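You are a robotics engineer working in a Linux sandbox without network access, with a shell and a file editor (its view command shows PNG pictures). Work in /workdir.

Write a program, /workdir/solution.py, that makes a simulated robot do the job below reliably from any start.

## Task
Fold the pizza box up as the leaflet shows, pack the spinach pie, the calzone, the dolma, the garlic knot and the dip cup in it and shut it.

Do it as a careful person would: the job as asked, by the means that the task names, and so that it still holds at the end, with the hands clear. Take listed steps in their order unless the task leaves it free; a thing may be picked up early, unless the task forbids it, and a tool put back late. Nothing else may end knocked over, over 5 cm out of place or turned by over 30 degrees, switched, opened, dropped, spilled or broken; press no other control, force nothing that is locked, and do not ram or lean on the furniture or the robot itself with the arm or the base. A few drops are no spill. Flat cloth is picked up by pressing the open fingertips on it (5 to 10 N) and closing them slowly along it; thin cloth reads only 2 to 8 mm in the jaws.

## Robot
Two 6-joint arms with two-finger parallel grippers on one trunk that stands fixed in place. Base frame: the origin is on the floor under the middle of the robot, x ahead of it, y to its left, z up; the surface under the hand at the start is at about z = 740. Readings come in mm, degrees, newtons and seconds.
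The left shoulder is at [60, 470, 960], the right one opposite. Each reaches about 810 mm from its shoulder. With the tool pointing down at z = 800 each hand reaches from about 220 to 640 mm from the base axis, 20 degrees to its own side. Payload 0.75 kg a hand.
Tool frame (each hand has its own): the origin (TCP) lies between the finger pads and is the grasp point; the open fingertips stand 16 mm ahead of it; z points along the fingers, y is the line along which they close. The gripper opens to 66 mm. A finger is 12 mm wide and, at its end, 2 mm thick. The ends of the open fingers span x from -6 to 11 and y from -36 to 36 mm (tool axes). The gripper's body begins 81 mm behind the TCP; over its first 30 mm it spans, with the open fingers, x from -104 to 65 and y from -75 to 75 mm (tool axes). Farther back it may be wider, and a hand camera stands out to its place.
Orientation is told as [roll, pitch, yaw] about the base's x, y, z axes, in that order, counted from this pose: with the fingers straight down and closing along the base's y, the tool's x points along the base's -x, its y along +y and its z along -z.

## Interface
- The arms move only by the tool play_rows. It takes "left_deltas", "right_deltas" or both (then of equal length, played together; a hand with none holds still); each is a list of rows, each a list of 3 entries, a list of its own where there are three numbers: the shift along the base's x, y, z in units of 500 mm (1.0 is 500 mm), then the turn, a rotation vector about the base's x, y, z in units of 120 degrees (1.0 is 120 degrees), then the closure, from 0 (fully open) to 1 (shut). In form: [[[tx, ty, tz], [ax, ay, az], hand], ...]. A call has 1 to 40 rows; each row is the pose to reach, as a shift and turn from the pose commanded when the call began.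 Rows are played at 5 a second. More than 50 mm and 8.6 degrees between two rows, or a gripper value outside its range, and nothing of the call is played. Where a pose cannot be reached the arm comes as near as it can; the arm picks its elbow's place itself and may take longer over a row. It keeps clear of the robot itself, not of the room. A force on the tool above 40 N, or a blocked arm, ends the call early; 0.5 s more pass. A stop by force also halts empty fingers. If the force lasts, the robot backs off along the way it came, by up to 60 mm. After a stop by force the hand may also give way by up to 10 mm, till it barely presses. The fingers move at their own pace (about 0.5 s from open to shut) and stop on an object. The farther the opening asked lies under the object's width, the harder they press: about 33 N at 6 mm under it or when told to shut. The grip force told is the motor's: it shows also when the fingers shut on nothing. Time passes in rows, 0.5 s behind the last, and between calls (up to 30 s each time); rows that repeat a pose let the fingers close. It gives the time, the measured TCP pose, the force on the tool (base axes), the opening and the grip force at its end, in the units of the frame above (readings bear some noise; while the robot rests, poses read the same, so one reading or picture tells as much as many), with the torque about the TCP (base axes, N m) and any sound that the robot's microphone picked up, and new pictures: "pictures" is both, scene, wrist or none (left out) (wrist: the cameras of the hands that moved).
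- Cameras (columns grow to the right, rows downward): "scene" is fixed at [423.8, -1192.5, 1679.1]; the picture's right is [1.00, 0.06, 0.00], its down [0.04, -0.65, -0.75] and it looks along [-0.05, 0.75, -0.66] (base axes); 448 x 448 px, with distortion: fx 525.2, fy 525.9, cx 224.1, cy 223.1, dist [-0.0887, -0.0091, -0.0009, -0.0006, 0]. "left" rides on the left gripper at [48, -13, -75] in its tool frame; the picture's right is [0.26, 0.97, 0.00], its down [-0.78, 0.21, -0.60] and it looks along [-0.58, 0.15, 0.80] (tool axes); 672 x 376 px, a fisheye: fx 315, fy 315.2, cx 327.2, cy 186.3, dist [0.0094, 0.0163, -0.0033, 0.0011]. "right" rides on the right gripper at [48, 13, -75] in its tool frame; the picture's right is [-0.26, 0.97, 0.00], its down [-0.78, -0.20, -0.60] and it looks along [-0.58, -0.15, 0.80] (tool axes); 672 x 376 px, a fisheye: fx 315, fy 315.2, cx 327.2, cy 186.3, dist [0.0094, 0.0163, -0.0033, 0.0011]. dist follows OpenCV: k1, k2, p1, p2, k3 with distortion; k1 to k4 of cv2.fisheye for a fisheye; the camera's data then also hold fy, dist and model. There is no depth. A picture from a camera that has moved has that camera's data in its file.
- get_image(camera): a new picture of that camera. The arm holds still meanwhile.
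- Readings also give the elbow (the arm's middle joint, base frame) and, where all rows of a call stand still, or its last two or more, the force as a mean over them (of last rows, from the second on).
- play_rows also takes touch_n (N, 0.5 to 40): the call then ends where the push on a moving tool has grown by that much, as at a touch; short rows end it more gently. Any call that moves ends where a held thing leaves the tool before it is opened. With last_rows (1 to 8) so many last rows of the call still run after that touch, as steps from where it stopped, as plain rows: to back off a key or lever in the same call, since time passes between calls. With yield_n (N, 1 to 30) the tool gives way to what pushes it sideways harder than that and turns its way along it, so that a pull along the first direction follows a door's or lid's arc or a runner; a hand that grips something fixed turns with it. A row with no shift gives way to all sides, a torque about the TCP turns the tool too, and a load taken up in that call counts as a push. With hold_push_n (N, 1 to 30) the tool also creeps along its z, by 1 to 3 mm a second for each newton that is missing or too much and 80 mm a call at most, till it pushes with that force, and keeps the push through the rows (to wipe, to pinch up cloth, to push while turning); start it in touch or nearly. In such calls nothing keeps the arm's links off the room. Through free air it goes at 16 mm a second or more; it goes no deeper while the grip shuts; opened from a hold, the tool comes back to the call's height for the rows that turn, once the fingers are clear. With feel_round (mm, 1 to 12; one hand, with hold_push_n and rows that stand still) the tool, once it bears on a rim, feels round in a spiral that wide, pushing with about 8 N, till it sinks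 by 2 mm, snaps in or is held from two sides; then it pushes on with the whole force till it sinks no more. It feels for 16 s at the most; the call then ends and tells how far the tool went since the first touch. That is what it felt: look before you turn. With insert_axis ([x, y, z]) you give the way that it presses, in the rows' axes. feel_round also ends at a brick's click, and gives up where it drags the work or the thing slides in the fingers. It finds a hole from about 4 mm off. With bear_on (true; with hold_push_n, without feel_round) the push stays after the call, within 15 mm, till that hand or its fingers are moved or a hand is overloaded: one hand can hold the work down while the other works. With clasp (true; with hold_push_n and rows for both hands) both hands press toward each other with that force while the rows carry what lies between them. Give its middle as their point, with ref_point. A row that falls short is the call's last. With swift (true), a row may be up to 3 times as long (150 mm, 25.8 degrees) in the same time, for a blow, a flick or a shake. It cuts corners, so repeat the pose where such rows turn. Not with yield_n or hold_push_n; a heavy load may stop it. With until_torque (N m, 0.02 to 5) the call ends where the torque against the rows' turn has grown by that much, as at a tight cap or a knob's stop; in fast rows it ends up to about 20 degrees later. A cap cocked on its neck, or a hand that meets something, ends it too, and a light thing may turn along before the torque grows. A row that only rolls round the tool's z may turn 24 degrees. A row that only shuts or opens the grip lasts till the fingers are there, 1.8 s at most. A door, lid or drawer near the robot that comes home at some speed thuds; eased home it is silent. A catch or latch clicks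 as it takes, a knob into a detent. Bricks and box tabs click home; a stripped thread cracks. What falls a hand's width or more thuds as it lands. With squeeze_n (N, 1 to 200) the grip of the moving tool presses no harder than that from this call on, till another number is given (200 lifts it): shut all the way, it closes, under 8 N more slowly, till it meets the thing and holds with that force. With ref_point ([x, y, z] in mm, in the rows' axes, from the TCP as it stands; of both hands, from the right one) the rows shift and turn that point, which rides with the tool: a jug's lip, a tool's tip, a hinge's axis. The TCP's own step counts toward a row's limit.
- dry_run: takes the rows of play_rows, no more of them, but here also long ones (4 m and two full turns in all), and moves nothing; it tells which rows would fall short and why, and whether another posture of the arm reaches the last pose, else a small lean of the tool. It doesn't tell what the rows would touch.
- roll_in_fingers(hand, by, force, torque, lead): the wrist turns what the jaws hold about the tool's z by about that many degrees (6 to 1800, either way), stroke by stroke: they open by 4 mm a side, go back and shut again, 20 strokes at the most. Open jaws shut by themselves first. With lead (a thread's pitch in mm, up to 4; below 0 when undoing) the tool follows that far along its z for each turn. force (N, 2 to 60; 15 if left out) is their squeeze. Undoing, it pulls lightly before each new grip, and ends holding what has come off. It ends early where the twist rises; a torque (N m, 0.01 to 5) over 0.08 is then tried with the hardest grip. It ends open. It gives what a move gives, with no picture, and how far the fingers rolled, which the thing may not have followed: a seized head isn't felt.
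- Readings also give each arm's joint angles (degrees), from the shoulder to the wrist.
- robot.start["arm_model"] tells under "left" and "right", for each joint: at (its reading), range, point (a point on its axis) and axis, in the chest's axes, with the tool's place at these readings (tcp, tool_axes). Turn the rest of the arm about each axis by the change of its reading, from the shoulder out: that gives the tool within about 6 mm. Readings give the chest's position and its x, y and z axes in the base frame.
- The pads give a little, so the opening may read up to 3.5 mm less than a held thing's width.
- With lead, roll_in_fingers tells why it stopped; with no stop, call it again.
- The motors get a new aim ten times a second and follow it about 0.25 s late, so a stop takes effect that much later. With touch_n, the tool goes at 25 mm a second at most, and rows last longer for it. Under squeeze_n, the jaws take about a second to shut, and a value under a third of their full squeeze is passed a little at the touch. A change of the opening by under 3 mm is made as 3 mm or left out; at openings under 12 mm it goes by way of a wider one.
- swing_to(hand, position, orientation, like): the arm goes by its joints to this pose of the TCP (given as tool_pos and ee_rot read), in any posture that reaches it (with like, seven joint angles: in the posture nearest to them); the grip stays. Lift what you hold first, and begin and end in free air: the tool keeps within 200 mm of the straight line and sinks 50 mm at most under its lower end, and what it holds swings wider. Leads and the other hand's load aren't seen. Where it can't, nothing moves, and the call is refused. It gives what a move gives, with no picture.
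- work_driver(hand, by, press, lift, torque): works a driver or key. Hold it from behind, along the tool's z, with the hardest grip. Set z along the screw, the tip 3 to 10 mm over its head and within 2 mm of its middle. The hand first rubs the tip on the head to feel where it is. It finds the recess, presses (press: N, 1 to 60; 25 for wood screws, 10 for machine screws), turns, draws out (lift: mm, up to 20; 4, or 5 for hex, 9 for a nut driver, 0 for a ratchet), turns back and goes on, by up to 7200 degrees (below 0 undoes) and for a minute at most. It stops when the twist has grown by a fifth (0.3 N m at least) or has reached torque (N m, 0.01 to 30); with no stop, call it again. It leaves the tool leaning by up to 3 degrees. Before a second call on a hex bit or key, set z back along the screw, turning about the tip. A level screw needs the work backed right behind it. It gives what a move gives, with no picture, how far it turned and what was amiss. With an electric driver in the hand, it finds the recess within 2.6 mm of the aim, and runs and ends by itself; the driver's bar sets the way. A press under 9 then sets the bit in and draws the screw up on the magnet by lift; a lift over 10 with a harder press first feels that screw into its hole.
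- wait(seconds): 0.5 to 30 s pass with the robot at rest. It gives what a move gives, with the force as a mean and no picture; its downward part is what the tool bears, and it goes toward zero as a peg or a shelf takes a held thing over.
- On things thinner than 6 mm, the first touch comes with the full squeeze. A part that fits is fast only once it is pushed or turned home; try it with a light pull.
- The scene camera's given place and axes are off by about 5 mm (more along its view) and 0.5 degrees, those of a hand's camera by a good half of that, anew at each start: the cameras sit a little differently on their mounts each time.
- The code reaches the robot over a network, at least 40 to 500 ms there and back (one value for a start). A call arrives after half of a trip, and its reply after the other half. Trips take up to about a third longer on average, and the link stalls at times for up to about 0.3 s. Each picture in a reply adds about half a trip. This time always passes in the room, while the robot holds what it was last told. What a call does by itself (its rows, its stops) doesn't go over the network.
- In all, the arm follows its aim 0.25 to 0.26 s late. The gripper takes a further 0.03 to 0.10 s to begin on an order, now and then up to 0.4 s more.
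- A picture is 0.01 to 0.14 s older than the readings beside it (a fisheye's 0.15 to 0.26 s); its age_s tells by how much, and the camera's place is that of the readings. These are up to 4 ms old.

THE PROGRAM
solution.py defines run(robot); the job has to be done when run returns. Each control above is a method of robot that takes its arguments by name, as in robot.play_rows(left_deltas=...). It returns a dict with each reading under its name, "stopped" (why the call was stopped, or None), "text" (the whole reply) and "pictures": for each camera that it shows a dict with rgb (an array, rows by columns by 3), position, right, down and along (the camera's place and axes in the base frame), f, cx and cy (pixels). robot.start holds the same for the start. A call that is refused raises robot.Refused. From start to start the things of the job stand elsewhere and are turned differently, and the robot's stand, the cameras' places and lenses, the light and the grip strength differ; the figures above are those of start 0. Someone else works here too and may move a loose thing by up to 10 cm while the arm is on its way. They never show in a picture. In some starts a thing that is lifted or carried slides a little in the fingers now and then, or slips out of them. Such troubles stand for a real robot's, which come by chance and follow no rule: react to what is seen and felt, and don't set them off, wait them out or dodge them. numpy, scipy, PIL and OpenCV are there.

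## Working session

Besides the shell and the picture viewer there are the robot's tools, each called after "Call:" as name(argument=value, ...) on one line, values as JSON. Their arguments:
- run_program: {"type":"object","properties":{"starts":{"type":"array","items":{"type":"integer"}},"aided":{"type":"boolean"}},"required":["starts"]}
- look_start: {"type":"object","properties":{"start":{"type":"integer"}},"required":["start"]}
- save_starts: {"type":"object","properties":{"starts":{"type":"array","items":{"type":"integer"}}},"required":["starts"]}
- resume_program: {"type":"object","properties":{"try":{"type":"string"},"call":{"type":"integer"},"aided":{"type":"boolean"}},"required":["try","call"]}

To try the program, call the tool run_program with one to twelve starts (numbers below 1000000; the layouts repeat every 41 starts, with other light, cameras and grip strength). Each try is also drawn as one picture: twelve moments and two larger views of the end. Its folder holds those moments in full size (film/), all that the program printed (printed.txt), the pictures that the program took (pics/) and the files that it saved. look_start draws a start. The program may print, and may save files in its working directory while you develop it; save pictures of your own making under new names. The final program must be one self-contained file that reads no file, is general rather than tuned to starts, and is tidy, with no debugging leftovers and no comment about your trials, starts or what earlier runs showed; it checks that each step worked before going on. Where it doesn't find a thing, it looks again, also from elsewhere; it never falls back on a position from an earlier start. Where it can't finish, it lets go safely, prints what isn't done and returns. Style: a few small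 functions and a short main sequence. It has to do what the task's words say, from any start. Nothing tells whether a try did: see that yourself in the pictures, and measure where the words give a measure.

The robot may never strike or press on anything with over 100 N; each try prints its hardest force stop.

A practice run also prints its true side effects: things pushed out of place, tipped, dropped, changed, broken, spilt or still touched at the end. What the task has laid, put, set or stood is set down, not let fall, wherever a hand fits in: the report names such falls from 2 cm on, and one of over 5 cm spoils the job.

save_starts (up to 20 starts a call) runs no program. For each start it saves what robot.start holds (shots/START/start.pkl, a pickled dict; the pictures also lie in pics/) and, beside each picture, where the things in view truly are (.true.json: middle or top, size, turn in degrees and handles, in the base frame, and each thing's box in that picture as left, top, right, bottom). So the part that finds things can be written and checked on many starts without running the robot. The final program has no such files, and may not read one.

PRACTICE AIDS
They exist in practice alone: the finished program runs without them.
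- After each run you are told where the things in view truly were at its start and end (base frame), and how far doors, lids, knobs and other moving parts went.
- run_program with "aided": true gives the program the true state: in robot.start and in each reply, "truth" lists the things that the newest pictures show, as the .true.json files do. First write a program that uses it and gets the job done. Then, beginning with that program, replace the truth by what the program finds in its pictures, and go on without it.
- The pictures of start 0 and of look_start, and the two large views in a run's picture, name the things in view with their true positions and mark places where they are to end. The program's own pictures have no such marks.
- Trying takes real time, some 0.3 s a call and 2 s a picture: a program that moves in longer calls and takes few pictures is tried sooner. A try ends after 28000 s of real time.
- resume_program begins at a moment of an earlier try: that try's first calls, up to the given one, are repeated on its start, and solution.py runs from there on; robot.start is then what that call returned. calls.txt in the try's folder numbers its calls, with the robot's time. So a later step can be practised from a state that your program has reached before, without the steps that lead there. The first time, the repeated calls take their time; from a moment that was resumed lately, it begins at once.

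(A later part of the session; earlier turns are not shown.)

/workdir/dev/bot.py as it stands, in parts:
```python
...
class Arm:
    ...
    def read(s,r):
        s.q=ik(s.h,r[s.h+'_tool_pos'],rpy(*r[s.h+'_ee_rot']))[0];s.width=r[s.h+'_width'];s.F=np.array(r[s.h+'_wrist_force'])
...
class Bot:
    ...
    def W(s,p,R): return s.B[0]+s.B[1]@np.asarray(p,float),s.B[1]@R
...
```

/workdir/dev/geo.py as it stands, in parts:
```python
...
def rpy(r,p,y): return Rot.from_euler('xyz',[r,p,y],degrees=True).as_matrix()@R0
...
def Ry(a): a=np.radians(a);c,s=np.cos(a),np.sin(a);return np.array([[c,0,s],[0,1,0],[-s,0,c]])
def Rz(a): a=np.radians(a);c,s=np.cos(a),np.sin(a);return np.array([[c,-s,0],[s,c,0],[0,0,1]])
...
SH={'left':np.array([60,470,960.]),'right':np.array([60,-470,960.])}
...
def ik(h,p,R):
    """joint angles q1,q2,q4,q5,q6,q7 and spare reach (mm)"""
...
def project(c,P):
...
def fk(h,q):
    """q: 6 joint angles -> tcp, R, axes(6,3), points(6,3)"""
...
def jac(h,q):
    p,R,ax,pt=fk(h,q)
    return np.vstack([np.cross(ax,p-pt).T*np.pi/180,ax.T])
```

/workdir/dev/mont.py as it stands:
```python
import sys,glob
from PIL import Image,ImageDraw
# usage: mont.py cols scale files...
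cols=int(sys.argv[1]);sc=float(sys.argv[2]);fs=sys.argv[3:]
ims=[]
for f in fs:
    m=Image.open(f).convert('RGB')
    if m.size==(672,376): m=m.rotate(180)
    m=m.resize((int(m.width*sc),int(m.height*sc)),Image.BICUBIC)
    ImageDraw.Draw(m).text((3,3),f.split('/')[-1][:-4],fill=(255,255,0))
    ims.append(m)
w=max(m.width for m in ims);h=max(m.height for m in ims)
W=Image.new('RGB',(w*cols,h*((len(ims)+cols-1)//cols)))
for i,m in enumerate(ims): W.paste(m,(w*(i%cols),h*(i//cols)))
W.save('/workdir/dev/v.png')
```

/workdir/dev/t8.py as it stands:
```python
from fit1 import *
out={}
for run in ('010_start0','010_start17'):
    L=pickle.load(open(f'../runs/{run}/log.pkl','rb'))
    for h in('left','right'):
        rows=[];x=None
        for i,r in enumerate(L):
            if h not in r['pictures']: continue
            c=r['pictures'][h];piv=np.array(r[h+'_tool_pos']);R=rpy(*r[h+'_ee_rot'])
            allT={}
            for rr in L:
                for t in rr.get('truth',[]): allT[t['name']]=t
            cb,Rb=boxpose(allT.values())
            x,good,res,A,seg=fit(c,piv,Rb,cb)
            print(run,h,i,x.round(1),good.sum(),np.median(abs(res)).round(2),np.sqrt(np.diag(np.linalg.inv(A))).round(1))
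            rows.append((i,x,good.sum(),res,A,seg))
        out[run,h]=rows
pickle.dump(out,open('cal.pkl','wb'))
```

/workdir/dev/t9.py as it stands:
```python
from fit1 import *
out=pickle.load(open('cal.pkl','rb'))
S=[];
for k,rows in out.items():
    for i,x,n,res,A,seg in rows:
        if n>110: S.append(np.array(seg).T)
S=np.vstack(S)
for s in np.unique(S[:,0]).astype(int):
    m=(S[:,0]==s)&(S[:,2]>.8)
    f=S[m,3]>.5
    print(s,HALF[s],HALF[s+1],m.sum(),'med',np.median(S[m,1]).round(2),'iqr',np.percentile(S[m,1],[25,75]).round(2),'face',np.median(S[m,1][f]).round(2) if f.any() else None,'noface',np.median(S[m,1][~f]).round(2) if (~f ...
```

```bash
cd /workdir/dev; python3 - <<'E'
import re
s=open('fit1.py').read()
s=re.sub(r'HALF=np.array\(.*?float\)','HALF=np.array([(0,-198),(31,-198),(34,-201),(64,-201),(67,-198),(87.4,-198),(87.8,-152),(127.5,-151.6),(138.5,-136.5),(138.8,-94),(140.7,-93),(140.7,93),(138.8,94),(138.5,133.5),(127.5,148.6),(90,148.6),(99.5,156),(111.5,168.3),(120.8,183),(126.6,198),(126.5,304),(87,323.5),(84.3,328.5),(74.3,368.5),(0,368.5)],float)',s,1)
open('fit1.py','w').write(s)
E
python3 t8.py >/dev/null; python3 t9.py; cat > t10.py <<'E'
from fit1 import *
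out=pickle.load(open('cal.pkl','rb'))
def gtau(h,q):
    p,R,ax,pt=fk(h,q)
    ms=[(pt[1]+pt[2])/2,(pt[2]+pt[3])/2,pt[3]+100*R[:,2]];m=[.8,.7,.9]
    return np.array([sum(mm*np.cross((c_-pt[j])/1000,[0,0,-9.81])@ax[j] for k,(c_,mm) in enumerate(zip(ms,m)) if k>=[0,0,1,2,2,2][j]) for j in range(6)])
for (run,h),rows in out.items():
    L=pickle.load(open(f'../runs/{run}/log.pkl','rb'))
    As=[];B=[];W=[];Q=[]
    for i,x,n,res,A,seg in rows:
        if n<85 or np.median(abs(res))>.6: continue
        r=L[i];c=r['pictures'][h];piv=np.array(r[h+'_tool_pos']);R=rpy(*r[h+'_ee_rot'])
        q=ik(h,piv,R)[0];J=jac(h,q);tau=gtau(h,q)
        M=np.zeros((6,6));M[:3,:3]=R;M[3:,3:]=R
        arm=piv-c['position'];M[:3,3:]=np.cross(R.T,arm).T*np.pi/180
        As.append(np.hstack([J,M,J*tau,J*np.sign(tau),J*np.radians(q),np.eye(6)]));B.append(x);Q.append(np.r_[q,tau])
        W.append(np.linalg.cholesky(np.linalg.inv(np.linalg.inv(A)*.5+np.diag([.4,.4,.4,.07,.07,.07])**2)).T)
    As=np.array(As);B=np.array(B);W=np.array(W)
    z=[1e-3]*6;base=[3]*6+[3]*3+[.4]*3
    for name,pri in [('joint+cam',base+z*4),('+grav',base+[1]*6+z*3),('+sign',base+z+[.5]*6+z*2),('+gain',base+z*2+[1]*6+z),('+base',base+z*3+[3]*3+[.5]*3)]:
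        a=(W@As).reshape(-1,As.shape[2]);b=(W@B[...,None]).ravel()
        th=np.linalg.solve(a.T@a+np.diag(1/np.array(pri)**2),a.T@b)
        res=B-As@th
        print(run,h,name,th[np.array(pri)>.01].round(1),'rms',res.std(0).round(1),'chi',np.sqrt(((b-a@th)**2).mean()).round(2))
        if name=='joint+cam': r0=res
    #print(np.c_[r0,Q].round(1))
E
python3 t10.py
```

```text
0 [   0. -198.] [  31. -198.] 99 med 0.07 iqr [-0.01  0.19] face None noface 0.07
2 [  34. -201.] [  64. -201.] 82 med 0.08 iqr [-0.08  0.26] face None noface 0.08
4 [  67. -198.] [  87.4 -198. ] 32 med 0.01 iqr [-0.13  0.32] face None noface 0.01
5 [  87.4 -198. ] [  87.8 -152. ] 221 med 0.14 iqr [-0.42  0.64] face 0.1 noface 0.16
6 [  87.8 -152. ] [ 127.5 -151.6] 104 med 0.17 iqr [0.  0.4] face -0.02 noface 0.22
7 [ 127.5 -151.6] [ 138.5 -136.5] 38 med -0.04 iqr [-0.97  0.77] face None noface -0.04
8 [ 138.5 -136.5] [138.8 -94. ] 154 med -0.01 iqr [-0.2   0.21] face None noface -0.01
10 [140.7 -93. ] [140.7  93. ] 1225 med -0.09 iqr [-0.24  0.01] face None noface -0.09
12 [138.8  94. ] [138.5 133.5] 234 med -0.19 iqr [-0.48  0.09] face None noface -0.19
13 [138.5 133.5] [127.5 148.6] 59 med -0.45 iqr [-1.16  0.21] face None noface -0.45
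14 [127.5 148.6] [ 90.  148.6] 185 med 0.39 iqr [0.15 0.66] face 0.31 noface 0.58
15 [ 90.  148.6] [ 99.5 156. ] 54 med -0.96 iqr [-1.68 -0.27] face -0.91 noface -1.01
16 [ 99.5 156. ] [111.5 168.3] 127 med 0.08 iqr [-0.34  0.51] face -0.2 noface 0.27
17 [111.5 168.3] [120.8 183. ] 114 med -0.21 iqr [-0.48  0.07] face -0.21 noface -0.21
18 [120.8 183. ] [126.6 198. ] 103 med 0.32 iqr [-0.    0.64] face 0.23 noface 0.43
19 [126.6 198. ] [126.5 304. ] 270 med 0.23 iqr [0.1  0.51] face 0.66 noface 0.22
20 [126.5 304. ] [ 87.  323.5] 20 med -0.29 iqr [-1.    0.49] face None noface -0.29
22 [ 84.3 328.5] [ 74.3 368.5] 34 med -1.25 iqr [-2.45 -0.43] face None noface -1.25
23 [ 74.3 368.5] [  0.  368.5] 69 med 0.03 iqr [-0.19  0.13] face None noface 0.03
010_start0 left joint+cam [-1.1 -0.2  0.6  2.7  0.   0.7 -2.   1.6  3.  -0.1 -0.   0. ] rms [0.9 1.5 1.2 0.2 0.3 0.2] chi 1.51
010_start0 left +grav [-1.1  0.2 -0.6  2.6 -0.   0.8 -2.   1.7  3.  -0.1 -0.  -0.   0.  -0.   0.4 -0.  -0.4  0. ] rms [0.9 1.4 1.1 0.2 0.3 0.2] chi 1.43
010_start0 left +sign [-1.1 -0.2  0.6  2.7  0.   0.7 -2.   1.6  2.8 -0.1 -0.   0.   0.  -0.   0.  -0.  -0.  -0. ] rms [0.9 1.6 1.2 0.2 0.3 0.2] chi 1.5
010_start0 left +gain [-0.9  0.1  1.1  2.6 -0.   0.8 -1.9  1.6  2.5 -0.1 -0.   0.  -0.2 -0.4 -0.3  0.1 -0.1  0. ] rms [1.  1.5 1.2 0.2 0.3 0.2] chi 1.44
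010_start0 left +base [-1.3 -0.2  0.5  3.2  0.1  1.  -1.9  2.2  3.5 -0.  -0.1 -0.  -0.7 -0.   0.4  0.3 -0.5 -0.7] rms [0.9 1.5 1.2 0.2 0.3 0.2] chi 1.35
010_start0 right joint+cam [ 2.7 -1.   1.2 -3.6 -4.3  0.4 -0.   0.6  1.1  0.  -0.2 -0.1] rms [1.2 2.3 0.9 0.3 0.3 0.2] chi 3.34
010_start0 right +grav [ 2.8 -2.7  1.8 -3.6 -4.3  0.5 -0.3 -0.2  3.2  0.  -0.1 -0.   0.   0.2 -0.1  0.3  1.7  0. ] rms [1.2 2.2 0.7 0.2 0.3 0.2] chi 2.73
010_start0 right +sign [ 2.8 -1.   1.2 -3.6 -4.2  0.5  0.8  0.1  1.8  0.1 -0.1 -0.   0.  -0.   0.   0.   0.3  0.1] rms [1.2 2.4 0.8 0.2 0.3 0.1] chi 3.01
010_start0 right +gain [ 2.1 -2.1  2.2 -3.6 -3.3  0.6 -1.3 -0.4  4.4  0.1 -0.1 -0.   0.8  0.9 -0.3 -0.2 -0.9  0.2] rms [1.4 2.1 0.8 0.2 0.3 0.2] chi 2.72
010_start0 right +base [  1.3   0.1  -0.2  -3.6  -3.8  -0.5   0.7  -1.5  -1.6   0.   -0.3   0.  -13.7   5.3  -1.4  -0.2  -0.3   0.4] rms [0.6 2.2 0.4 0.2 0.2 0.2] chi 1.82
010_start17 left joint+cam [-1.5 -0.2  0.4  4.3  0.  -1.2  0.1 -2.  -0.3 -0.   0.1  0.1] rms [1.2 0.9 1.4 0.1 0.3 0.2] chi 1.56
010_start17 left +grav [-1.5 -0.  -0.5  4.3 -0.  -1.2  0.2 -1.9  0.3 -0.   0.1  0.1  0.  -0.   0.3  0.4  0.1  0. ] rms [1.1 0.9 1.3 0.1 0.3 0.2] chi 1.46
010_start17 left +sign [-1.5 -0.2  0.4  4.3  0.  -1.2  0.2 -1.9  0.1 -0.   0.1  0.1  0.  -0.   0.   0.1  0.   0. ] rms [1.1 0.9 1.4 0.1 0.3 0.2] chi 1.52
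010_start17 left +gain [-1.3  0.1  0.9  4.3  0.2 -1.2  0.5 -2.2 -0.9 -0.   0.1  0.1 -0.3 -0.4 -0.4 -0.1 -0.3  0. ] rms [1.2 0.9 1.4 0.1 0.4 0.2] chi 1.46
010_start17 left +base [-1.6 -0.1  0.3  4.6  0.3 -0.9  0.3 -2.  -3.2  0.   0.1  0.1  0.8 -0.5 -2.8  0.  -0.6 -0.5] rms [0.9 0.8 1.2 0.1 0.3 0.2] chi 1.33
010_start17 right joint+cam [-0.1  0.3 -0.3  0.5 -0.  -1.  -0.7  2.8  0.  -0.2  0.  -0.1] rms [1.1 1.1 0.7 0.1 0.2 0.2] chi 1.71
010_start17 right +grav [-0.   0.4 -0.7  0.5 -0.  -1.  -0.6  2.7 -0.1 -0.2  0.1 -0.1  0.  -0.   0.1 -0.1  0.1  0. ] rms [1.1 1.1 0.7 0.1 0.2 0.2] chi 1.69
010_start17 right +sign [-0.1  0.3 -0.3  0.5 -0.  -1.1 -0.7  2.8 -0.1 -0.1  0.1 -0.1  0.   0.  -0.  -0.   0.   0.1] rms [1.1 1.1 0.7 0.1 0.2 0.2] chi 1.61
010_start17 right +gain [-0.1  0.5  0.1  0.5  0.1 -1.  -0.7  2.8 -0.  -0.1  0.1 -0.1  0.1 -0.3 -0.3  0.  -0.1  0.1] rms [1.1 1.1 0.7 0.1 0.2 0.2] chi 1.59
010_start17 right +base [ 0.2  0.3 -0.4  0.4  0.1 -1.3 -0.5  2.9 -0.5 -0.1  0.  -0.1  0.8 -0.8 -1.2  0.1  0.1 -0.6] rms [1.1 1.1 0.7 0.1 0.2 0.2] chi 1.61<stdin>:3: DeprecationWarning: 'count' is passed as positional argument
```

```bash
cd /workdir/dev; python3 - <<'E'
import pickle
s=pickle.load(open('../shots/0/start.pkl','rb'))
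print(s.keys())
for k,v in s['arm_model']['right'].items():
    if isinstance(v,list) and isinstance(v[0],dict):
        for j in v: print(j)
    else: print(k,v)
E
cat > t11.py <<'E'
from fit1 import *
from scipy.optimize import least_squares
out=pickle.load(open('cal.pkl','rb'))
def gtau(h,q):
    p,R,ax,pt=fk(h,q)
    ms=[(pt[1]+pt[2])/2,(pt[2]+pt[3])/2,pt[3]+100*R[:,2]];m=[.8,.7,.9]
    return np.array([sum(mm*np.cross((c_-pt[j])/1000,[0,0,-9.81])@ax[j] for k,(c_,mm) in enumerate(zip(ms,m)) if k>=[0,0,1,2,2,2][j]) for j in range(6)])
def ex(v): return Rot.from_rotvec(v,degrees=True).as_matrix()
def fk2(h,q,e3,base,ln):
    s=-1 if h=='left' else 1
    R=ex(base[3:])@Rz(s*q[0]);p=SH[h]+base[:3]
    R=R@Ry(q[1])@Rz(e3);p=p+R@[59.5,0,300+ln[0]]
    R=R@Ry(q[2]);p=p+R@[0,0,300+ln[1]]
    R=R@Rz(s*q[3])@Ry(q[4])@Rz(s*q[5])
    return p+(L3+ln[2])*R[:,2],R
groups={'j':[3]*6,'cam':[3]*3+[.3]*3,'e3':[3],'grav':[1]*6,'sign':[.5]*6,'gain':[1]*6,'base':[5]*3+[.5]*3,'len':[2]*3,'dir':[.5]*6}
for (run,h),rows in out.items():
    L=pickle.load(open(f'../runs/{run}/log.pkl','rb'));D=[]
    for i,x,n,res,A,seg in rows:
        if n<85 or np.median(abs(res))>.6: continue
        r=L[i];c=r['pictures'][h];piv=np.array(r[h+'_tool_pos']);R=rpy(*r[h+'_ee_rot'])
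        q=ik(h,piv,R)[0];qp=ik(h,L[i-1][h+'_tool_pos'],rpy(*L[i-1][h+'_ee_rot']))[0]
        D.append((q,gtau(h,q),piv,R,R.T@(c['position']-piv),x,np.linalg.cholesky(np.linalg.inv(np.linalg.inv(A)*.5+np.diag([.4,.4,.4,.07,.07,.07])**2)).T,np.sign(q-qp)))
    def resid(th,gs,raw=False):
        P={};k=0
        for g,v in groups.items():
            if g in gs: P[g]=th[k:k+len(v)];k+=len(v)
            else: P[g]=np.zeros(len(v))
        o=[]
        for q,t,piv,R,cp,x,W,d in D:
            p,Q=fk2(h,q+P['j']+P['grav']*t+P['sign']*np.tanh(t*10)+P['gain']*np.radians(q)+P['dir']*d,P['e3'][0],P['base'],P['len'])
            C=p+Q@(cp+P['cam'][:3]);Q=Q@ex(P['cam'][3:]);dR=Q@R.T
            e=x-np.r_[C-dR@R@cp-piv,Rot.from_matrix(dR).as_rotvec(degrees=True)]
            o.append(e if raw else W@e)
        return np.array(o) if raw else np.r_[np.ravel(o),th/np.concatenate([groups[g] for g in groups if g in gs])]
    for extra in ([],['e3'],['grav'],['sign'],['gain'],['base'],['len'],['dir']):
        gs=['j','cam']+extra
        s=least_squares(resid,np.zeros(sum(len(groups[g]) for g in gs)),args=(gs,),diff_step=1e-4,method='lm')
        print(run[4:],h,extra,s.x.round(1),'rms',resid(s.x,gs,True).std(0).round(1),'chi',np.sqrt((s.fun**2).mean()).round(2))
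E
python3 t11.py
```

```text
dict_keys(['stopped', 'text', 'time', 'left_tool_pos', 'left_ee_rot', 'left_wrist_force', 'left_wrist_torque', 'left_width', 'left_gripper_force', 'left_joint angles', 'left_elbow', 'right_tool_pos', 'right_ee_rot', 'right_wrist_force', 'right_wrist_torque', 'right_width', 'right_gripper_force', 'right_joint angles', 'right_elbow', 'chest position', 'chest axes', 'pictures', 'arm_model'])
at [50.72, 9.52, 0.0, 75.72, 0.07, 95.6, 50.43]
range [[-175.0, 175.0], [-104.0, 70.0], [0.0, 0.0], [2.0, 178.0], [-175.0, 175.0], [-105.0, 126.0], [-175.0, 175.0]]
point [[60.0, -470.0, -48.0], [60.0, -470.0, 0.0], [60.0, -470.0, 0.0], [128.6, -386.1, 286.0], [254.8, -231.8, 302.6], [317.9, -154.7, 310.9], [316.8, -155.8, 206.2]]
axis [[0.0, 0.0, 1.0], [-0.7741, 0.6331, 0.0], [0.0, 0.0, 0.0], [-0.7741, 0.6331, 0.0], [0.6309, 0.7714, 0.083], [-0.7742, 0.633, 0.0012], [-0.0102, -0.0105, -0.9999]]
slides [False, False, False, False, False, False, False]
tcp [315.9, -156.8, 111.2]
tool_axes [[-0.9999, -0.0045, 0.0095], [-0.0046, 0.9999, -0.0105], [-0.0094, -0.0105, -0.9999]]
start0 left [] [-1.1 -0.2  0.7  2.7  0.   0.7 -2.2  1.6  3.4 -0.1 -0.   0. ] rms [0.9 1.5 1.2 0.2 0.3 0.2] chi 1.41
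start0 left ['e3'] [-1.  -0.3  0.7  2.8  0.1  0.7 -2.1  1.7  3.7 -0.1 -0.  -0.   0.2] rms [0.9 1.5 1.2 0.2 0.3 0.2] chi 1.37
start0 left ['grav'] [-1.1  0.1 -0.5  2.6 -0.   0.8 -2.1  1.6  3.3 -0.1 -0.   0.   0.  -0.   0.4 -0.  -0.3  0. ] rms [0.9 1.4 1.  0.2 0.3 0.2] chi 1.3
start0 left ['sign'] [-1.1 -0.2  0.6  2.7  0.   0.7 -2.1  1.5  3.2 -0.1 -0.   0.   0.  -0.   0.  -0.  -0.   0. ] rms [0.9 1.6 1.2 0.2 0.3 0.2] chi 1.37
start0 left ['gain'] [-1.   0.   1.1  2.6 -0.   0.8 -2.   1.6  2.8 -0.1 -0.   0.  -0.2 -0.4 -0.3  0.1 -0.1  0. ] rms [1.  1.5 1.2 0.2 0.3 0.2] chi 1.31
start0 left ['base'] [-0.9  0.   0.6  2.9 -0.   0.8 -2.2  1.7  4.4 -0.  -0.  -0.   1.   1.5  1.1  0.  -0.5  0. ] rms [1.  1.5 0.9 0.2 0.3 0.2] chi 1.23
start0 left ['len'] [-1.1 -0.1  0.5  2.7  0.   0.7 -2.2  1.6  2.3 -0.1 -0.   0.   0.  -0.7  1. ] rms [0.9 1.5 1.2 0.2 0.3 0.2] chi 1.37
start0 left ['dir'] [-1.1 -0.2  0.7  2.7  0.   0.7 -2.2  1.6  3.4 -0.1 -0.   0.   0.  -0.  -0.  -0.   0.1  0. ] rms [0.9 1.6 1.1 0.2 0.3 0.2] chi 1.33
start0 right [] [ 2.7 -1.   1.2 -3.8 -4.2  0.6 -0.1  0.5  2.   0.1 -0.1 -0. ] rms [1.2 2.1 0.9 0.2 0.3 0.2] chi 2.95
start0 right ['e3'] [ 3.2 -1.   1.3 -3.6 -4.2  0.5  0.1  0.5  2.   0.  -0.2 -0.  -0.6] rms [1.3 2.2 0.8 0.2 0.4 0.2] chi 2.88
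start0 right ['grav'] [ 2.8 -2.7  1.5 -3.9 -4.3  0.7 -0.3 -0.3  4.1  0.1  0.  -0.   0.   0.2  0.   0.1  1.6  0. ] rms [1.1 2.1 0.6 0.2 0.3 0.2] chi 2.33
start0 right ['sign'] [ 2.7 -1.1  1.3 -3.8 -4.2  0.7  0.2  0.2  2.8  0.1 -0.1 -0.   0.  -0.   0.   0.   0.3  0. ] rms [1.1 2.1 0.9 0.2 0.3 0.2] chi 2.71
start0 right ['gain'] [ 2.3 -2.   2.3 -3.8 -3.4  0.8 -1.1 -0.4  4.8  0.1 -0.1 -0.   0.6  0.9 -0.3 -0.1 -0.8  0.2] rms [1.4 2.  0.7 0.2 0.3 0.2] chi 2.37
start0 right ['base'] [  1.4  -0.2  -0.1  -3.9  -3.8  -0.5   0.7  -1.4  -0.    0.1  -0.3   0.  -13.3   5.1  -0.9  -0.3   0.    0. ] rms [0.6 2.2 0.4 0.2 0.2 0.2] chi 1.56
start0 right ['len'] [ 2.7 -0.4  0.6 -3.9 -4.2  0.6 -0.3  0.2  1.2  0.  -0.1 -0.  -0.9 -3.6  0.5] rms [1.6 2.  0.5 0.2 0.3 0.2] chi 2.74
start0 right ['dir'] [ 2.7 -1.1  1.4 -3.8 -4.3  0.7  0.1 -0.1  2.6  0.1 -0.1 -0.  -0.   0.  -0.1 -0.1 -0.1 -0. ] rms [1.4 2.1 0.9 0.3 0.3 0.2] chi 2.62
start17 left [] [-1.5 -0.2  0.4  4.3  0.1 -1.3  0.2 -2.   0.3 -0.   0.1  0. ] rms [1.2 0.9 1.3 0.1 0.3 0.2] chi 1.47
start17 left ['e3'] [-1.3 -0.2  0.4  4.4  0.1 -1.3  0.2 -1.9  0.5 -0.   0.1  0.   0.2] rms [1.1 0.9 1.3 0.1 0.3 0.2] chi 1.43
start17 left ['grav'] [-1.5 -0.1 -0.4  4.3  0.1 -1.3  0.3 -1.9  0.8 -0.   0.1  0.   0.  -0.   0.3  0.4 -0.   0. ] rms [1.1 0.9 1.3 0.1 0.3 0.2] chi 1.34
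start17 left ['sign'] [-1.5 -0.3  0.4  4.3  0.1 -1.3  0.2 -1.9  0.8 -0.   0.1  0.   0.  -0.   0.   0.1  0.   0. ] rms [1.2 0.9 1.4 0.1 0.3 0.2] chi 1.4
start17 left ['gain'] [-1.3 -0.   0.9  4.3  0.3 -1.3  0.5 -2.1 -0.2 -0.   0.1  0.  -0.2 -0.3 -0.3 -0.1 -0.3  0. ] rms [1.2 0.9 1.3 0.1 0.4 0.2] chi 1.35
start17 left ['base'] [-1.3  0.1  0.2  4.5  0.3 -1.1  0.1 -2.3 -1.6  0.   0.1  0.   0.8  1.5 -3.5 -0.1 -0.5  0. ] rms [0.9 0.8 1.1 0.1 0.3 0.2] chi 1.23
start17 left ['len'] [-1.5 -0.1  0.2  4.3  0.2 -1.3  0.2 -2.  -0.3 -0.   0.1  0.  -0.9 -0.5 -0.1] rms [1.1 0.9 1.3 0.1 0.3 0.2] chi 1.42
start17 left ['dir'] [-1.5 -0.3  0.4  4.3  0.1 -1.3  0.2 -1.8  0.4 -0.   0.1  0.  -0.  -0.  -0.  -0.1 -0.   0.1] rms [1.2 0.9 1.3 0.1 0.3 0.2] chi 1.33
start17 right [] [-0.1  0.3 -0.4  0.5 -0.  -1.1 -0.8  2.8  0.  -0.2  0.  -0.1] rms [1.1 1.1 0.7 0.1 0.2 0.2] chi 1.61
start17 right ['e3'] [-0.   0.3 -0.4  0.5 -0.  -1.1 -0.7  2.8  0.  -0.2  0.  -0.1 -0. ] rms [1.1 1.1 0.7 0.1 0.2 0.2] chi 1.6
start17 right ['grav'] [-0.   0.4 -0.7  0.5 -0.  -1.1 -0.7  2.8 -0.1 -0.1  0.1 -0.1  0.  -0.   0.1 -0.1  0.1  0. ] rms [1.1 1.1 0.7 0.1 0.2 0.2] chi 1.55
start17 right ['sign'] [-0.1  0.3 -0.3  0.5 -0.  -1.1 -0.7  2.8  0.1 -0.1  0.1 -0.1  0.   0.  -0.  -0.   0.   0. ] rms [1.1 1.1 0.7 0.1 0.2 0.2] chi 1.56
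start17 right ['gain'] [-0.1  0.5  0.1  0.5  0.1 -1.  -0.7  2.8 -0.  -0.1  0.1 -0.   0.1 -0.3 -0.3  0.  -0.1  0.1] rms [1.1 1.1 0.7 0.1 0.2 0.2] chi 1.46
start17 right ['base'] [-0.1  0.7 -0.5  0.5  0.1 -1.1 -0.5  2.7 -1.  -0.2  0.  -0.  -1.1  0.1 -1.3  0.2 -0.3 -0. ] rms [1.1 1.1 0.7 0.1 0.2 0.2] chi 1.5
start17 right ['len'] [-0.   0.4 -0.5  0.5  0.1 -1.1 -0.7  2.9 -0.5 -0.1  0.  -0.  -1.3  0.1 -0.2] rms [1.1 1.1 0.7 0.1 0.2 0.2] chi 1.56
start17 right ['dir'] [-0.1  0.3 -0.3  0.5  0.  -1.1 -0.7  2.8  0.2 -0.2  0.  -0.1  0.  -0.  -0.  -0.  -0.   0. ] rms [1.1 1.1 0.7 0.1 0.2 0.2] chi 1.56
```

```bash
cd /workdir/dev; python3 - <<'E'
s=open('t11.py').read()
s=s.replace("([],['e3'],['grav'],['sign'],['gain'],['base'],['len'],['dir'])","(['base','grav'],)").replace("[5]*3+[.5]*3","[10]*3+[.01]*3")
s+="""        for d,e in zip(D,resid(s.x,gs,True)): print('  ',d[0].round(0),e.round(1),np.sqrt(np.diag(np.linalg.inv(d[6].T@d[6]))).round(1)[:3])
"""
exec(s)
E
```

```text
start0 left ['base', 'grav'] [-1.1  0.1 -0.6  2.6 -0.2  0.7 -1.9  1.7  4.2 -0.1 -0.  -0.   0.  -0.1  0.5  0.  -0.3  0.   0.3 -0.6  1.3  0.  -0.   0. ] rms [0.9 1.4 1.  0.2 0.3 0.2] chi 1.25
   [  45.   46.   57.    0.   63. -119.] [ 0.7 -0.4  0.4 -0.2  0.  -0.1] [0.7 0.6 0.7]
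   [  46.   49.   60.   16.   71. -115.] [ 0.7 -0.4  0.3  0.1  0.  -0.2] [0.5 0.5 0.4]
   [  52.   29.   95.   -9.   36. -105.] [-0.6 -0.2  0.7  0.2 -0.2  0. ] [0.5 0.5 0.5]
   [ 52.  45.  59.  -1.  71. -60.] [ 0.1  0.4  0.5  0.  -0.  -0. ] [0.6 0.6 0.4]
   [ 54.  26.  95. -11.  54. -56.] [-0.7  0.1  0.1  0.  -0.2  0.2] [0.5 0.4 0.5]
   [ 40.  28. 101.  39.  54. -44.] [ 0.7 -0.7  1.3  0.1  0.3  0.1] [0.5 0.5 0.7]
   [ 52.  45.  63.   7.  74. -36.] [-0.2 -1.   0.5  0.2  0.3  0.3] [0.5 0.6 0.4]
   [ 48.  33.  93.  41.  44. -22.] [-1.6 -2.  -0.4  0.1 -0.3  0.4] [0.9 0.7 0.5]
   [ 49.  34.  93.  26.  44. -15.] [-1.1 -1.3 -0.   0.2 -0.1  0.3] [0.6 0.5 0.4]
   [ 54.  52.  50.  -3.  73. -11.] [ 1.3  1.4 -0.6 -0.3  0.3 -0.4] [0.6 0.5 0.4]
   [63. 52. 45. -8. 85. -4.] [-1.  -2.8  0.2  0.3  0.1  0.3] [0.7 0.7 0.6]
   [ 61.  53.  45. -15.  81.  -1.] [ 0.4  1.9 -0.3 -0.2  0.1 -0.3] [0.7 0.6 0.4]
   [65. 44. 61.  9. 59. 36.] [ 0.   0.2 -0.3 -0.  -0.   0.1] [0.5 0.5 0.5]
   [ 65.  36.  80. -14.  56.  36.] [ 0.   0.5 -1.1 -0.1 -0.2  0.1] [0.4 0.5 0.4]
   [61. 28. 92. 18. 33. 88.] [-0.8  2.9 -2.1 -0.3 -0.6 -0.3] [0.7 0.9 1. ]
   [64. 40. 74. 10. 37. 92.] [-1.9  1.8 -2.6 -0.2 -0.8 -0.1] [2.9 1.5 4.1]
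start0 right ['base', 'grav'] [  1.3  -1.7   0.7  -4.   -4.   -0.6   1.   -1.   -1.5   0.1  -0.2   0.    0.    0.1   0.1   0.3   0.    0.  -10.4   8.9  -4.6  -0.   -0.    0. ] rms [0.6 2.1 0.4 0.2 0.2 0.2] chi 1.34
   [  32.   28.   86.    7.   62. -130.] [ 0.3 -0.2 -0.3  0.1  0.1  0.1] [0.5 0.5 0.4]
   [ 37.  12. 124.  18.  29. -91.] [0.9 0.7 0.4 0.  0.  0.4] [0.8 0.5 0.5]
   [ 50.  18. 119. -25.  27. -50.] [ 0.7 -5.5 -0.   0.1  0.4  0.2] [0.7 1.4 0.5]
   [ 36.  40.  73.  22.  78. -37.] [-0.9  0.7  1.  -0.3 -0.1 -0.2] [0.6 0.5 0.5]
   [ 30.  27.  98.  34.  76. -35.] [ 1.   0.1  0.1 -0.1  0.1  0.2] [0.7 0.5 0.5]
   [ 48.  37.  83.  -7.  52. -34.] [ 0.2 -1.9  0.8  0.1  0.1  0. ] [0.7 0.8 0.4]
   [ 51.  27.  98.   5.  55. -29.] [-0.1  1.3 -0.4 -0.1 -0.2 -0.1] [0.5 0.5 0.5]
   [ 40.  13. 123.  48.  33. -16.] [ 0.1 -0.6  0.2  0.1  0.  -0.1] [0.6 0.6 0.6]
   [ 32.   4. 127.  40.  44.  -4.] [-0.4  0.8 -0.  -0.  -0.1 -0.3] [0.5 0.5 0.5]
   [ 59.  28. 102. -26.  44.  -1.] [-0.5  1.2 -0.1 -0.2  0.  -0.2] [0.5 0.6 0.5]
   [58. 30. 86. -6. 67. 38.] [ 0.  -3.9  0.2  0.4  0.2  0. ] [0.6 1.3 0.6]
start17 left ['base', 'grav'] [-1.5 -0.9 -0.   4.3  0.2 -1.2  0.4 -2.2 -1.7 -0.   0.1  0.   0.   0.   0.3  0.3 -0.1  0.   0.9 -1.7 -5.1  0.  -0.   0. ] rms [1.1 0.8 1.3 0.1 0.3 0.2] chi 1.25
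   [  41.   39.   69.    1.   57. -123.] [ 1.1 -0.7  0.8  0.1  0.  -0.2] [0.5 0.5 0.5]
   [  42.   43.   73.   17.   66. -120.] [ 0.8 -0.1  0.7 -0.  -0.2 -0.2] [0.5 0.5 0.4]
   [  48.   24.  104.   -7.   31. -110.] [-0.4 -0.6  0.7  0.1  0.1 -0.1] [0.5 0.5 0.5]
   [ 37.  51.  57.   8.  72. -93.] [-0.2  0.  -0.3 -0.1  0.1 -0.2] [0.5 0.5 0.5]
   [ 49.  38.  72.  -1.  65. -63.] [-0.6  0.2  0.3  0.  -0.2  0.1] [0.6 0.6 0.4]
   [ 50.  20. 104. -11.  49. -59.] [-0.2  0.5  0.2  0.  -0.2  0.1] [0.5 0.4 0.5]
   [ 36.  25. 108.  39.  54. -50.] [ 1.3 -1.   2.6  0.1  0.6  0.2] [0.6 0.5 0.8]
   [ 49.  38.  76.   7.  68. -40.] [-0.2 -0.8  0.2  0.1  0.2  0.1] [0.6 0.6 0.5]
   [ 44.  28. 103.  44.  43. -31.] [ 1.9  0.4  0.   0.1  0.2 -0.2] [0.9 0.7 0.5]
   [ 45.  29. 102.  29.  42. -22.] [-1.2 -1.1 -0.1  0.1 -0.1  0.3] [0.6 0.5 0.5]
   [61. 42. 64. -8. 76. -4.] [-1.7 -2.3 -0.4  0.2 -0.2  0.3] [0.7 0.7 0.6]
   [63. 35. 76. 10. 52. 32.] [-0.5 -0.3 -1.1 -0.  -0.2  0.2] [0.5 0.5 0.5]
   [ 63.  29.  92. -14.  50.  35.] [ 0.2  1.  -1.  -0.2 -0.1  0.2] [0.4 0.5 0.4]
   [57. 51. 51.  3. 69. 81.] [-0.8  0.3 -0.4 -0.1 -0.2 -0.2] [0.6 0.7 0.4]
   [62. 33. 87. 13. 32. 86.] [-2.2  0.5 -3.6 -0.1 -1.1 -0.1] [1.4 0.9 2. ]
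start17 right ['base', 'grav'] [-0.2  0.5 -0.9  0.5  0.1 -1.2 -0.5  2.8 -1.3 -0.1  0.  -0.   0.  -0.   0.1 -0.2 -0.1  0.  -1.4  0.6 -1.5 -0.  -0.  -0. ] rms [1.1 1.1 0.7 0.1 0.2 0.2] chi 1.47
   [  37.   33.   79.    6.   65. -125.] [ 0.7  0.8 -0.5  0.2  0.2  0.1] [0.5 0.5 0.5]
   [  49.   35.   86.    4.   44. -107.] [-1.  -2.2  1.2  0.1 -0.2 -0. ] [0.9 1.  0.5]
   [ 43.  16. 117.  13.  30. -81.] [ 0.8 -0.5  0.4 -0.1 -0.1  0.4] [0.7 0.5 0.5]
   [ 54.  23. 110. -24.  31. -48.] [ 1.4 -0.7  0.6 -0.1  0.2  0.4] [0.6 0.5 0.5]
   [ 69.  35.  96. -49.  36. -35.] [ 0.   0.8  0.4 -0.3 -0.1  0.1] [0.5 0.6 0.6]
   [ 39.  46.  62.  22.  82. -32.] [-1.1  2.   0.7 -0.3 -0.1 -0.3] [0.6 0.5 0.5]
   [ 51.  43.  71.  -7.  58. -32.] [ 0.5 -1.9  0.9  0.   0.1  0.1] [0.6 0.7 0.4]
   [ 34.  31.  91.  35.  76. -30.] [-0.9  0.2  0.3 -0.  -0.  -0.1] [0.7 0.5 0.5]
   [ 54.  33.  87.   5.  60. -26.] [-0.4 -0.2  0.3 -0.1 -0.   0. ] [0.5 0.5 0.5]
   [ 42.  29.  93.  -2.  52. -23.] [-1.4  0.5  0.5 -0.1 -0.2 -0.3] [0.6 0.4 0.4]
   [ 52.  27.  93. -17.  57.  -3.] [-2.5  1.2 -0.6 -0.1 -0.3 -0.4] [0.9 0.5 0.5]
   [ 62.  34.  92. -24.  49.  -1.] [ 0.2  0.6 -0.3 -0.1 -0.  -0.2] [0.5 0.5 0.5]
   [ 38.   8. 121.  39.  42.   3.] [ 1.4 -0.4 -0.5  0.  -0.1  0.2] [0.5 0.5 0.5]
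   [29. 36. 99. 57. 54. 15.] [-1.5  0.4 -1.2 -0.1 -0.6 -0.3] [0.8 0.5 0.4]
   [61. 37. 74. -6. 72. 40.] [-1.2 -0.1 -1.1 -0.  -0.2 -0.3] [0.5 0.7 0.5]
```

```bash
cd /workdir/dev; python3 mont.py 2 1 ../runs/010_start0/pics/003_left.png ../runs/010_start17/pics/003_left.png ../runs/010_start0/pics/020_right.png ../runs/010_start17/pics/020_right.png 2>&1 | tail -1; ls ../runs/010_start0/pics/*.png | tr '\n' ' ' | sed 's/..\/runs\/010_start0\/pics\///g'
```

```text
FileNotFoundError: [Errno 2] No such file or directory: '../runs/010_start0/pics/020_right.png'
000_left.png 000_right.png 000_scene.png 003_left.png 005_left.png 006_left.png 007_left.png 009_left.png 010_left.png 012_left.png 013_left.png 015_left.png 016_left.png 017_left.png 019_left.png 020_left.png 021_left.png 023_left.png 024_left.png 029_right.png 031_right.png 032_right.png 034_right.png 035_right.png 037_right.png 038_right.png 039_right.png 041_right.png 042_right.png 044_right.png 046_right.png 047_right.png 049_right.png 050_right.png 052_right.png 
```

View /workdir/dev/v.png

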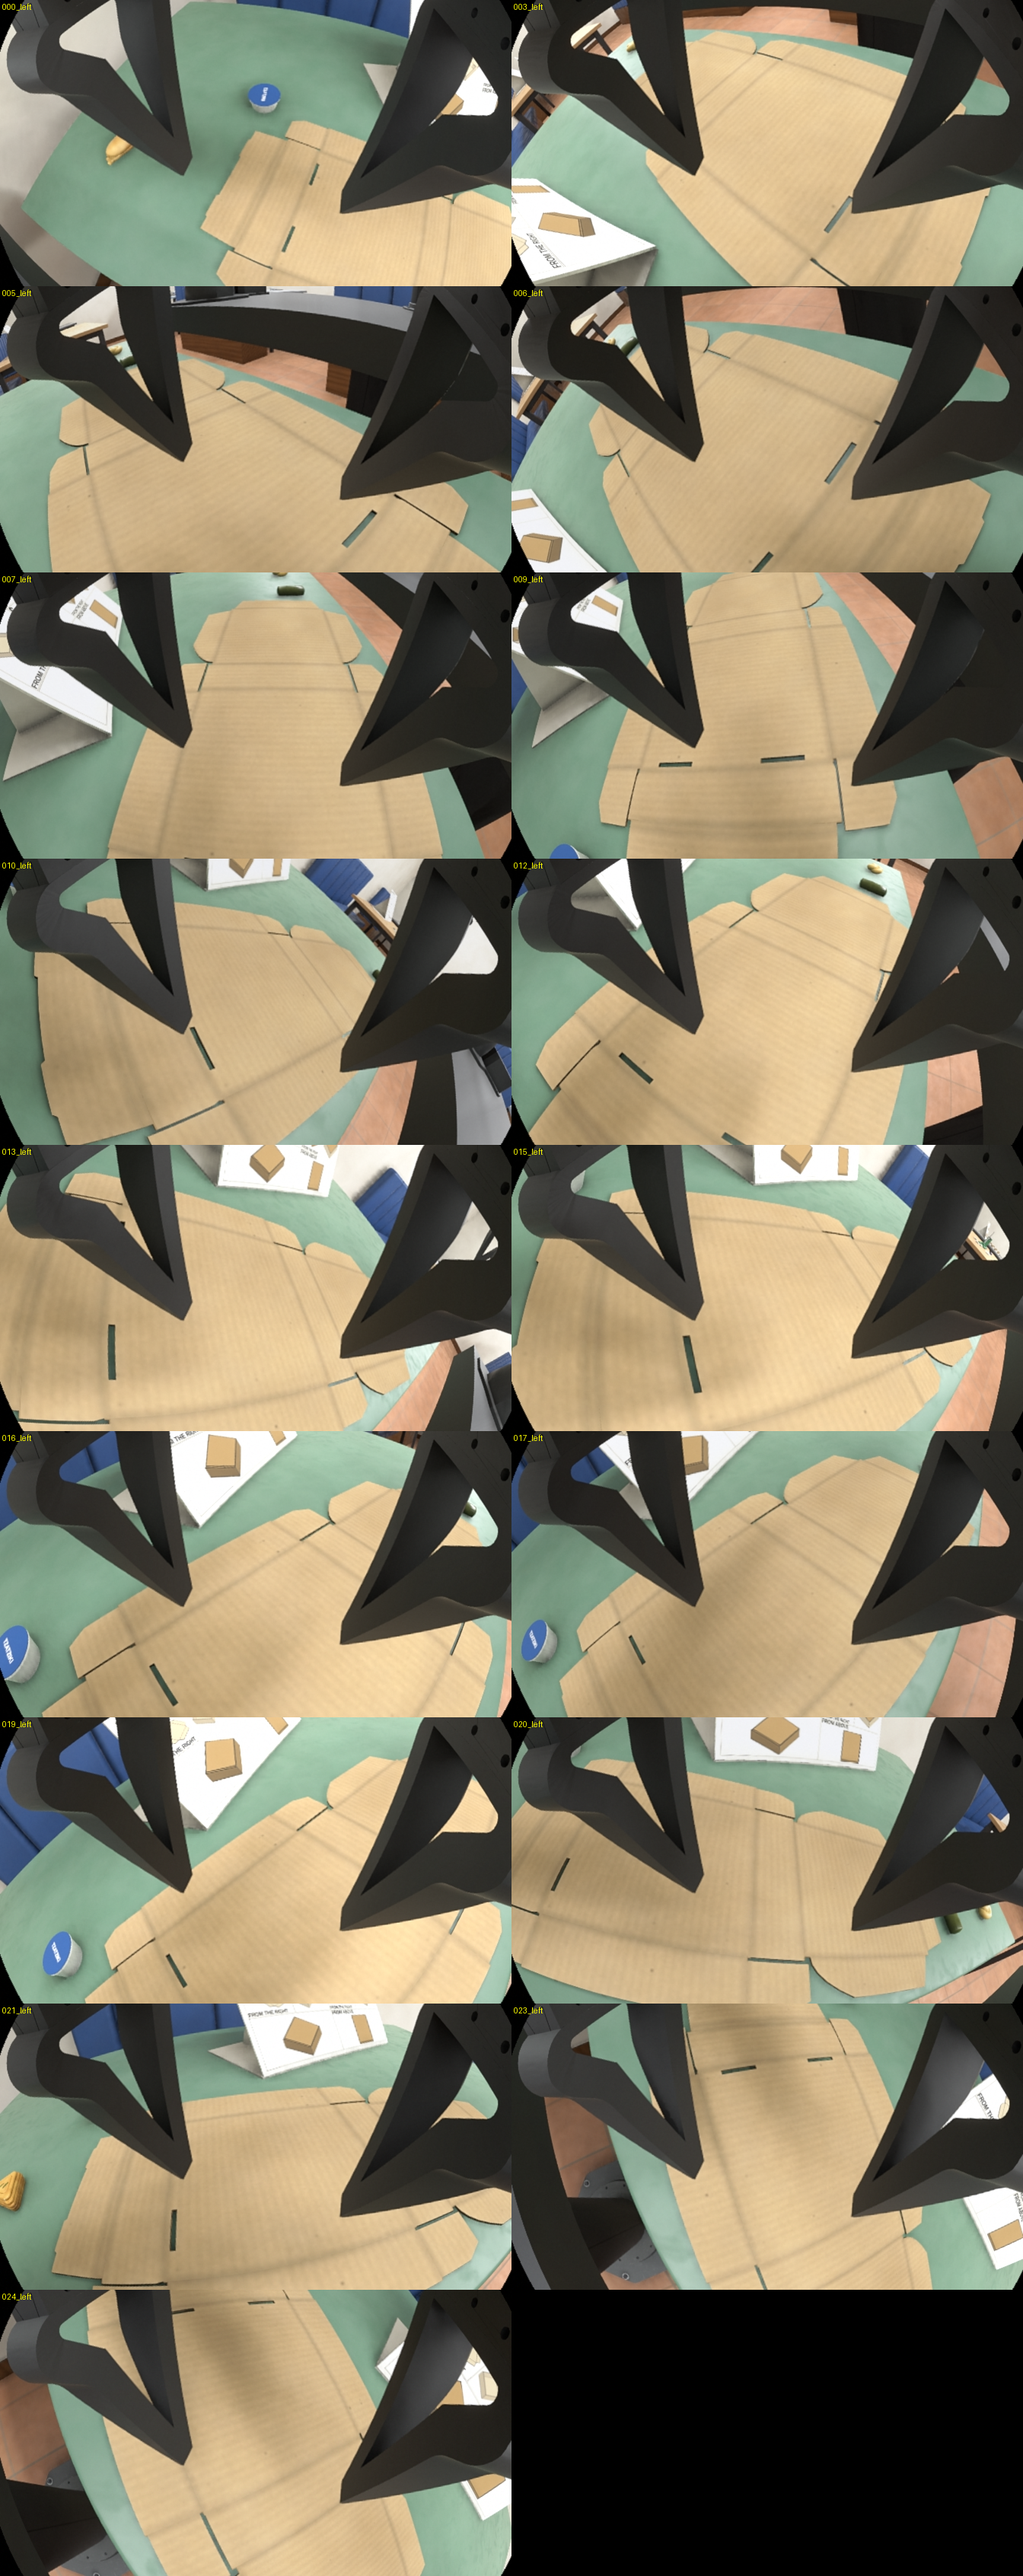

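```bash
cd /workdir/dev; cat > t12.py <<'E'
from geo import *
from scipy.ndimage import map_coordinates
import glob
# per finger: three silhouette lines near the tip -> two corners, as rays in the tool frame
def toolcam(c,p,R):
    d=dict(c);d['position']=R.T@(np.array(c['position'])-p)
    for k in('right','down','along'): d[k]=R.T@np.array(c[k])
    return d
res={}
for s in range(40):
    st=pickle.load(open(f'../shots/{s}/start.pkl','rb'))
    for h in('left','right'):
        c=toolcam(st['pictures'][h],np.array(st[h+'_tool_pos']),rpy(*st[h+'_ee_rot']))
        if s<2: print(h,c['position'],c['along'],c['f'],c['cx'],c['cy'])
        # rectify onto plane z=16
        xs=np.arange(-30,30,.1);ys=np.arange(-60,60,.1)
        P=np.stack(np.broadcast_arrays(xs[:,None],ys[None,:],16.),-1);uv=project(c,P)
        im=cv2.remap(c['rgb'],uv[...,0].astype('f4'),uv[...,1].astype('f4'),cv2.INTER_LINEAR)
        res[s,h]=im
for h in('left','right'):
    M=np.mean([(res[s,h].max(2)<75) for s in range(40)],0)
    res[h]=(M*255).astype('u1')
im=np.vstack([np.dstack([res[h]]*3) for h in('left','right')])
for k,h in enumerate(('left','right')):
    cs,_=cv2.findContours((res[h]>135).astype('u1'),cv2.RETR_EXTERNAL,cv2.CHAIN_APPROX_NONE)
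    for c in cs:
        if len(c)>300:
            a=cv2.approxPolyDP(c,5,True)[:,0];print(h,np.c_[a[:,1]*.1-30,a[:,0]*.1-60].round(1).tolist())
            cv2.polylines(im,[a+[0,600*k]],True,(0,0,255))
cv2.imwrite('v.png',cv2.resize(np.hstack([im,np.vstack([res[0,'left'],res[0,'right']])[...,::-1]]),None,fx=.5,fy=.5,interpolation=cv2.INTER_AREA))
pickle.dump(res,open('/tmp/tips.pkl','wb'))
E
python3 t12.py
```

```text
left [ 47.78 -13.63 -76.09] [-0.58  0.15  0.8 ] 315.0 327.2 186.3
right [ 48.31  11.88 -74.91] [-0.58 -0.15  0.8 ] 315.0 327.2 186.3
left [ 48.68 -13.18 -75.55] [-0.58  0.15  0.8 ] 315.0 327.2 186.3
right [ 49.26  12.46 -74.26] [-0.58 -0.15  0.8 ] 315.0 327.2 186.3
left [[-30.0, 59.9], [-30.0, 51.4], [-3.2, 33.6], [3.9, 33.3], [5.3, 33.9], [6.4, 36.7], [0.2, 59.9]]
left [[-30.0, -60.0], [-2.4, -60.0], [5.7, -35.8], [3.7, -34.3], [3.9, -33.5], [-1.2, -33.4], [-30.0, -43.2]]
right [[-30.0, 59.9], [-30.0, 43.7], [-21.4, 40.4], [-15.7, 39.3], [-0.7, 34.4], [6.0, 34.9], [5.9, 38.6], [3.0, 45.7], [2.8, 48.0], [2.0, 48.5], [2.5, 48.8], [-1.3, 59.9]]
right [[-30.0, -60.0], [2.2, -60.0], [7.7, -37.7], [7.0, -34.6], [4.5, -34.1], [-2.0, -34.9], [-30.0, -53.8]]
```

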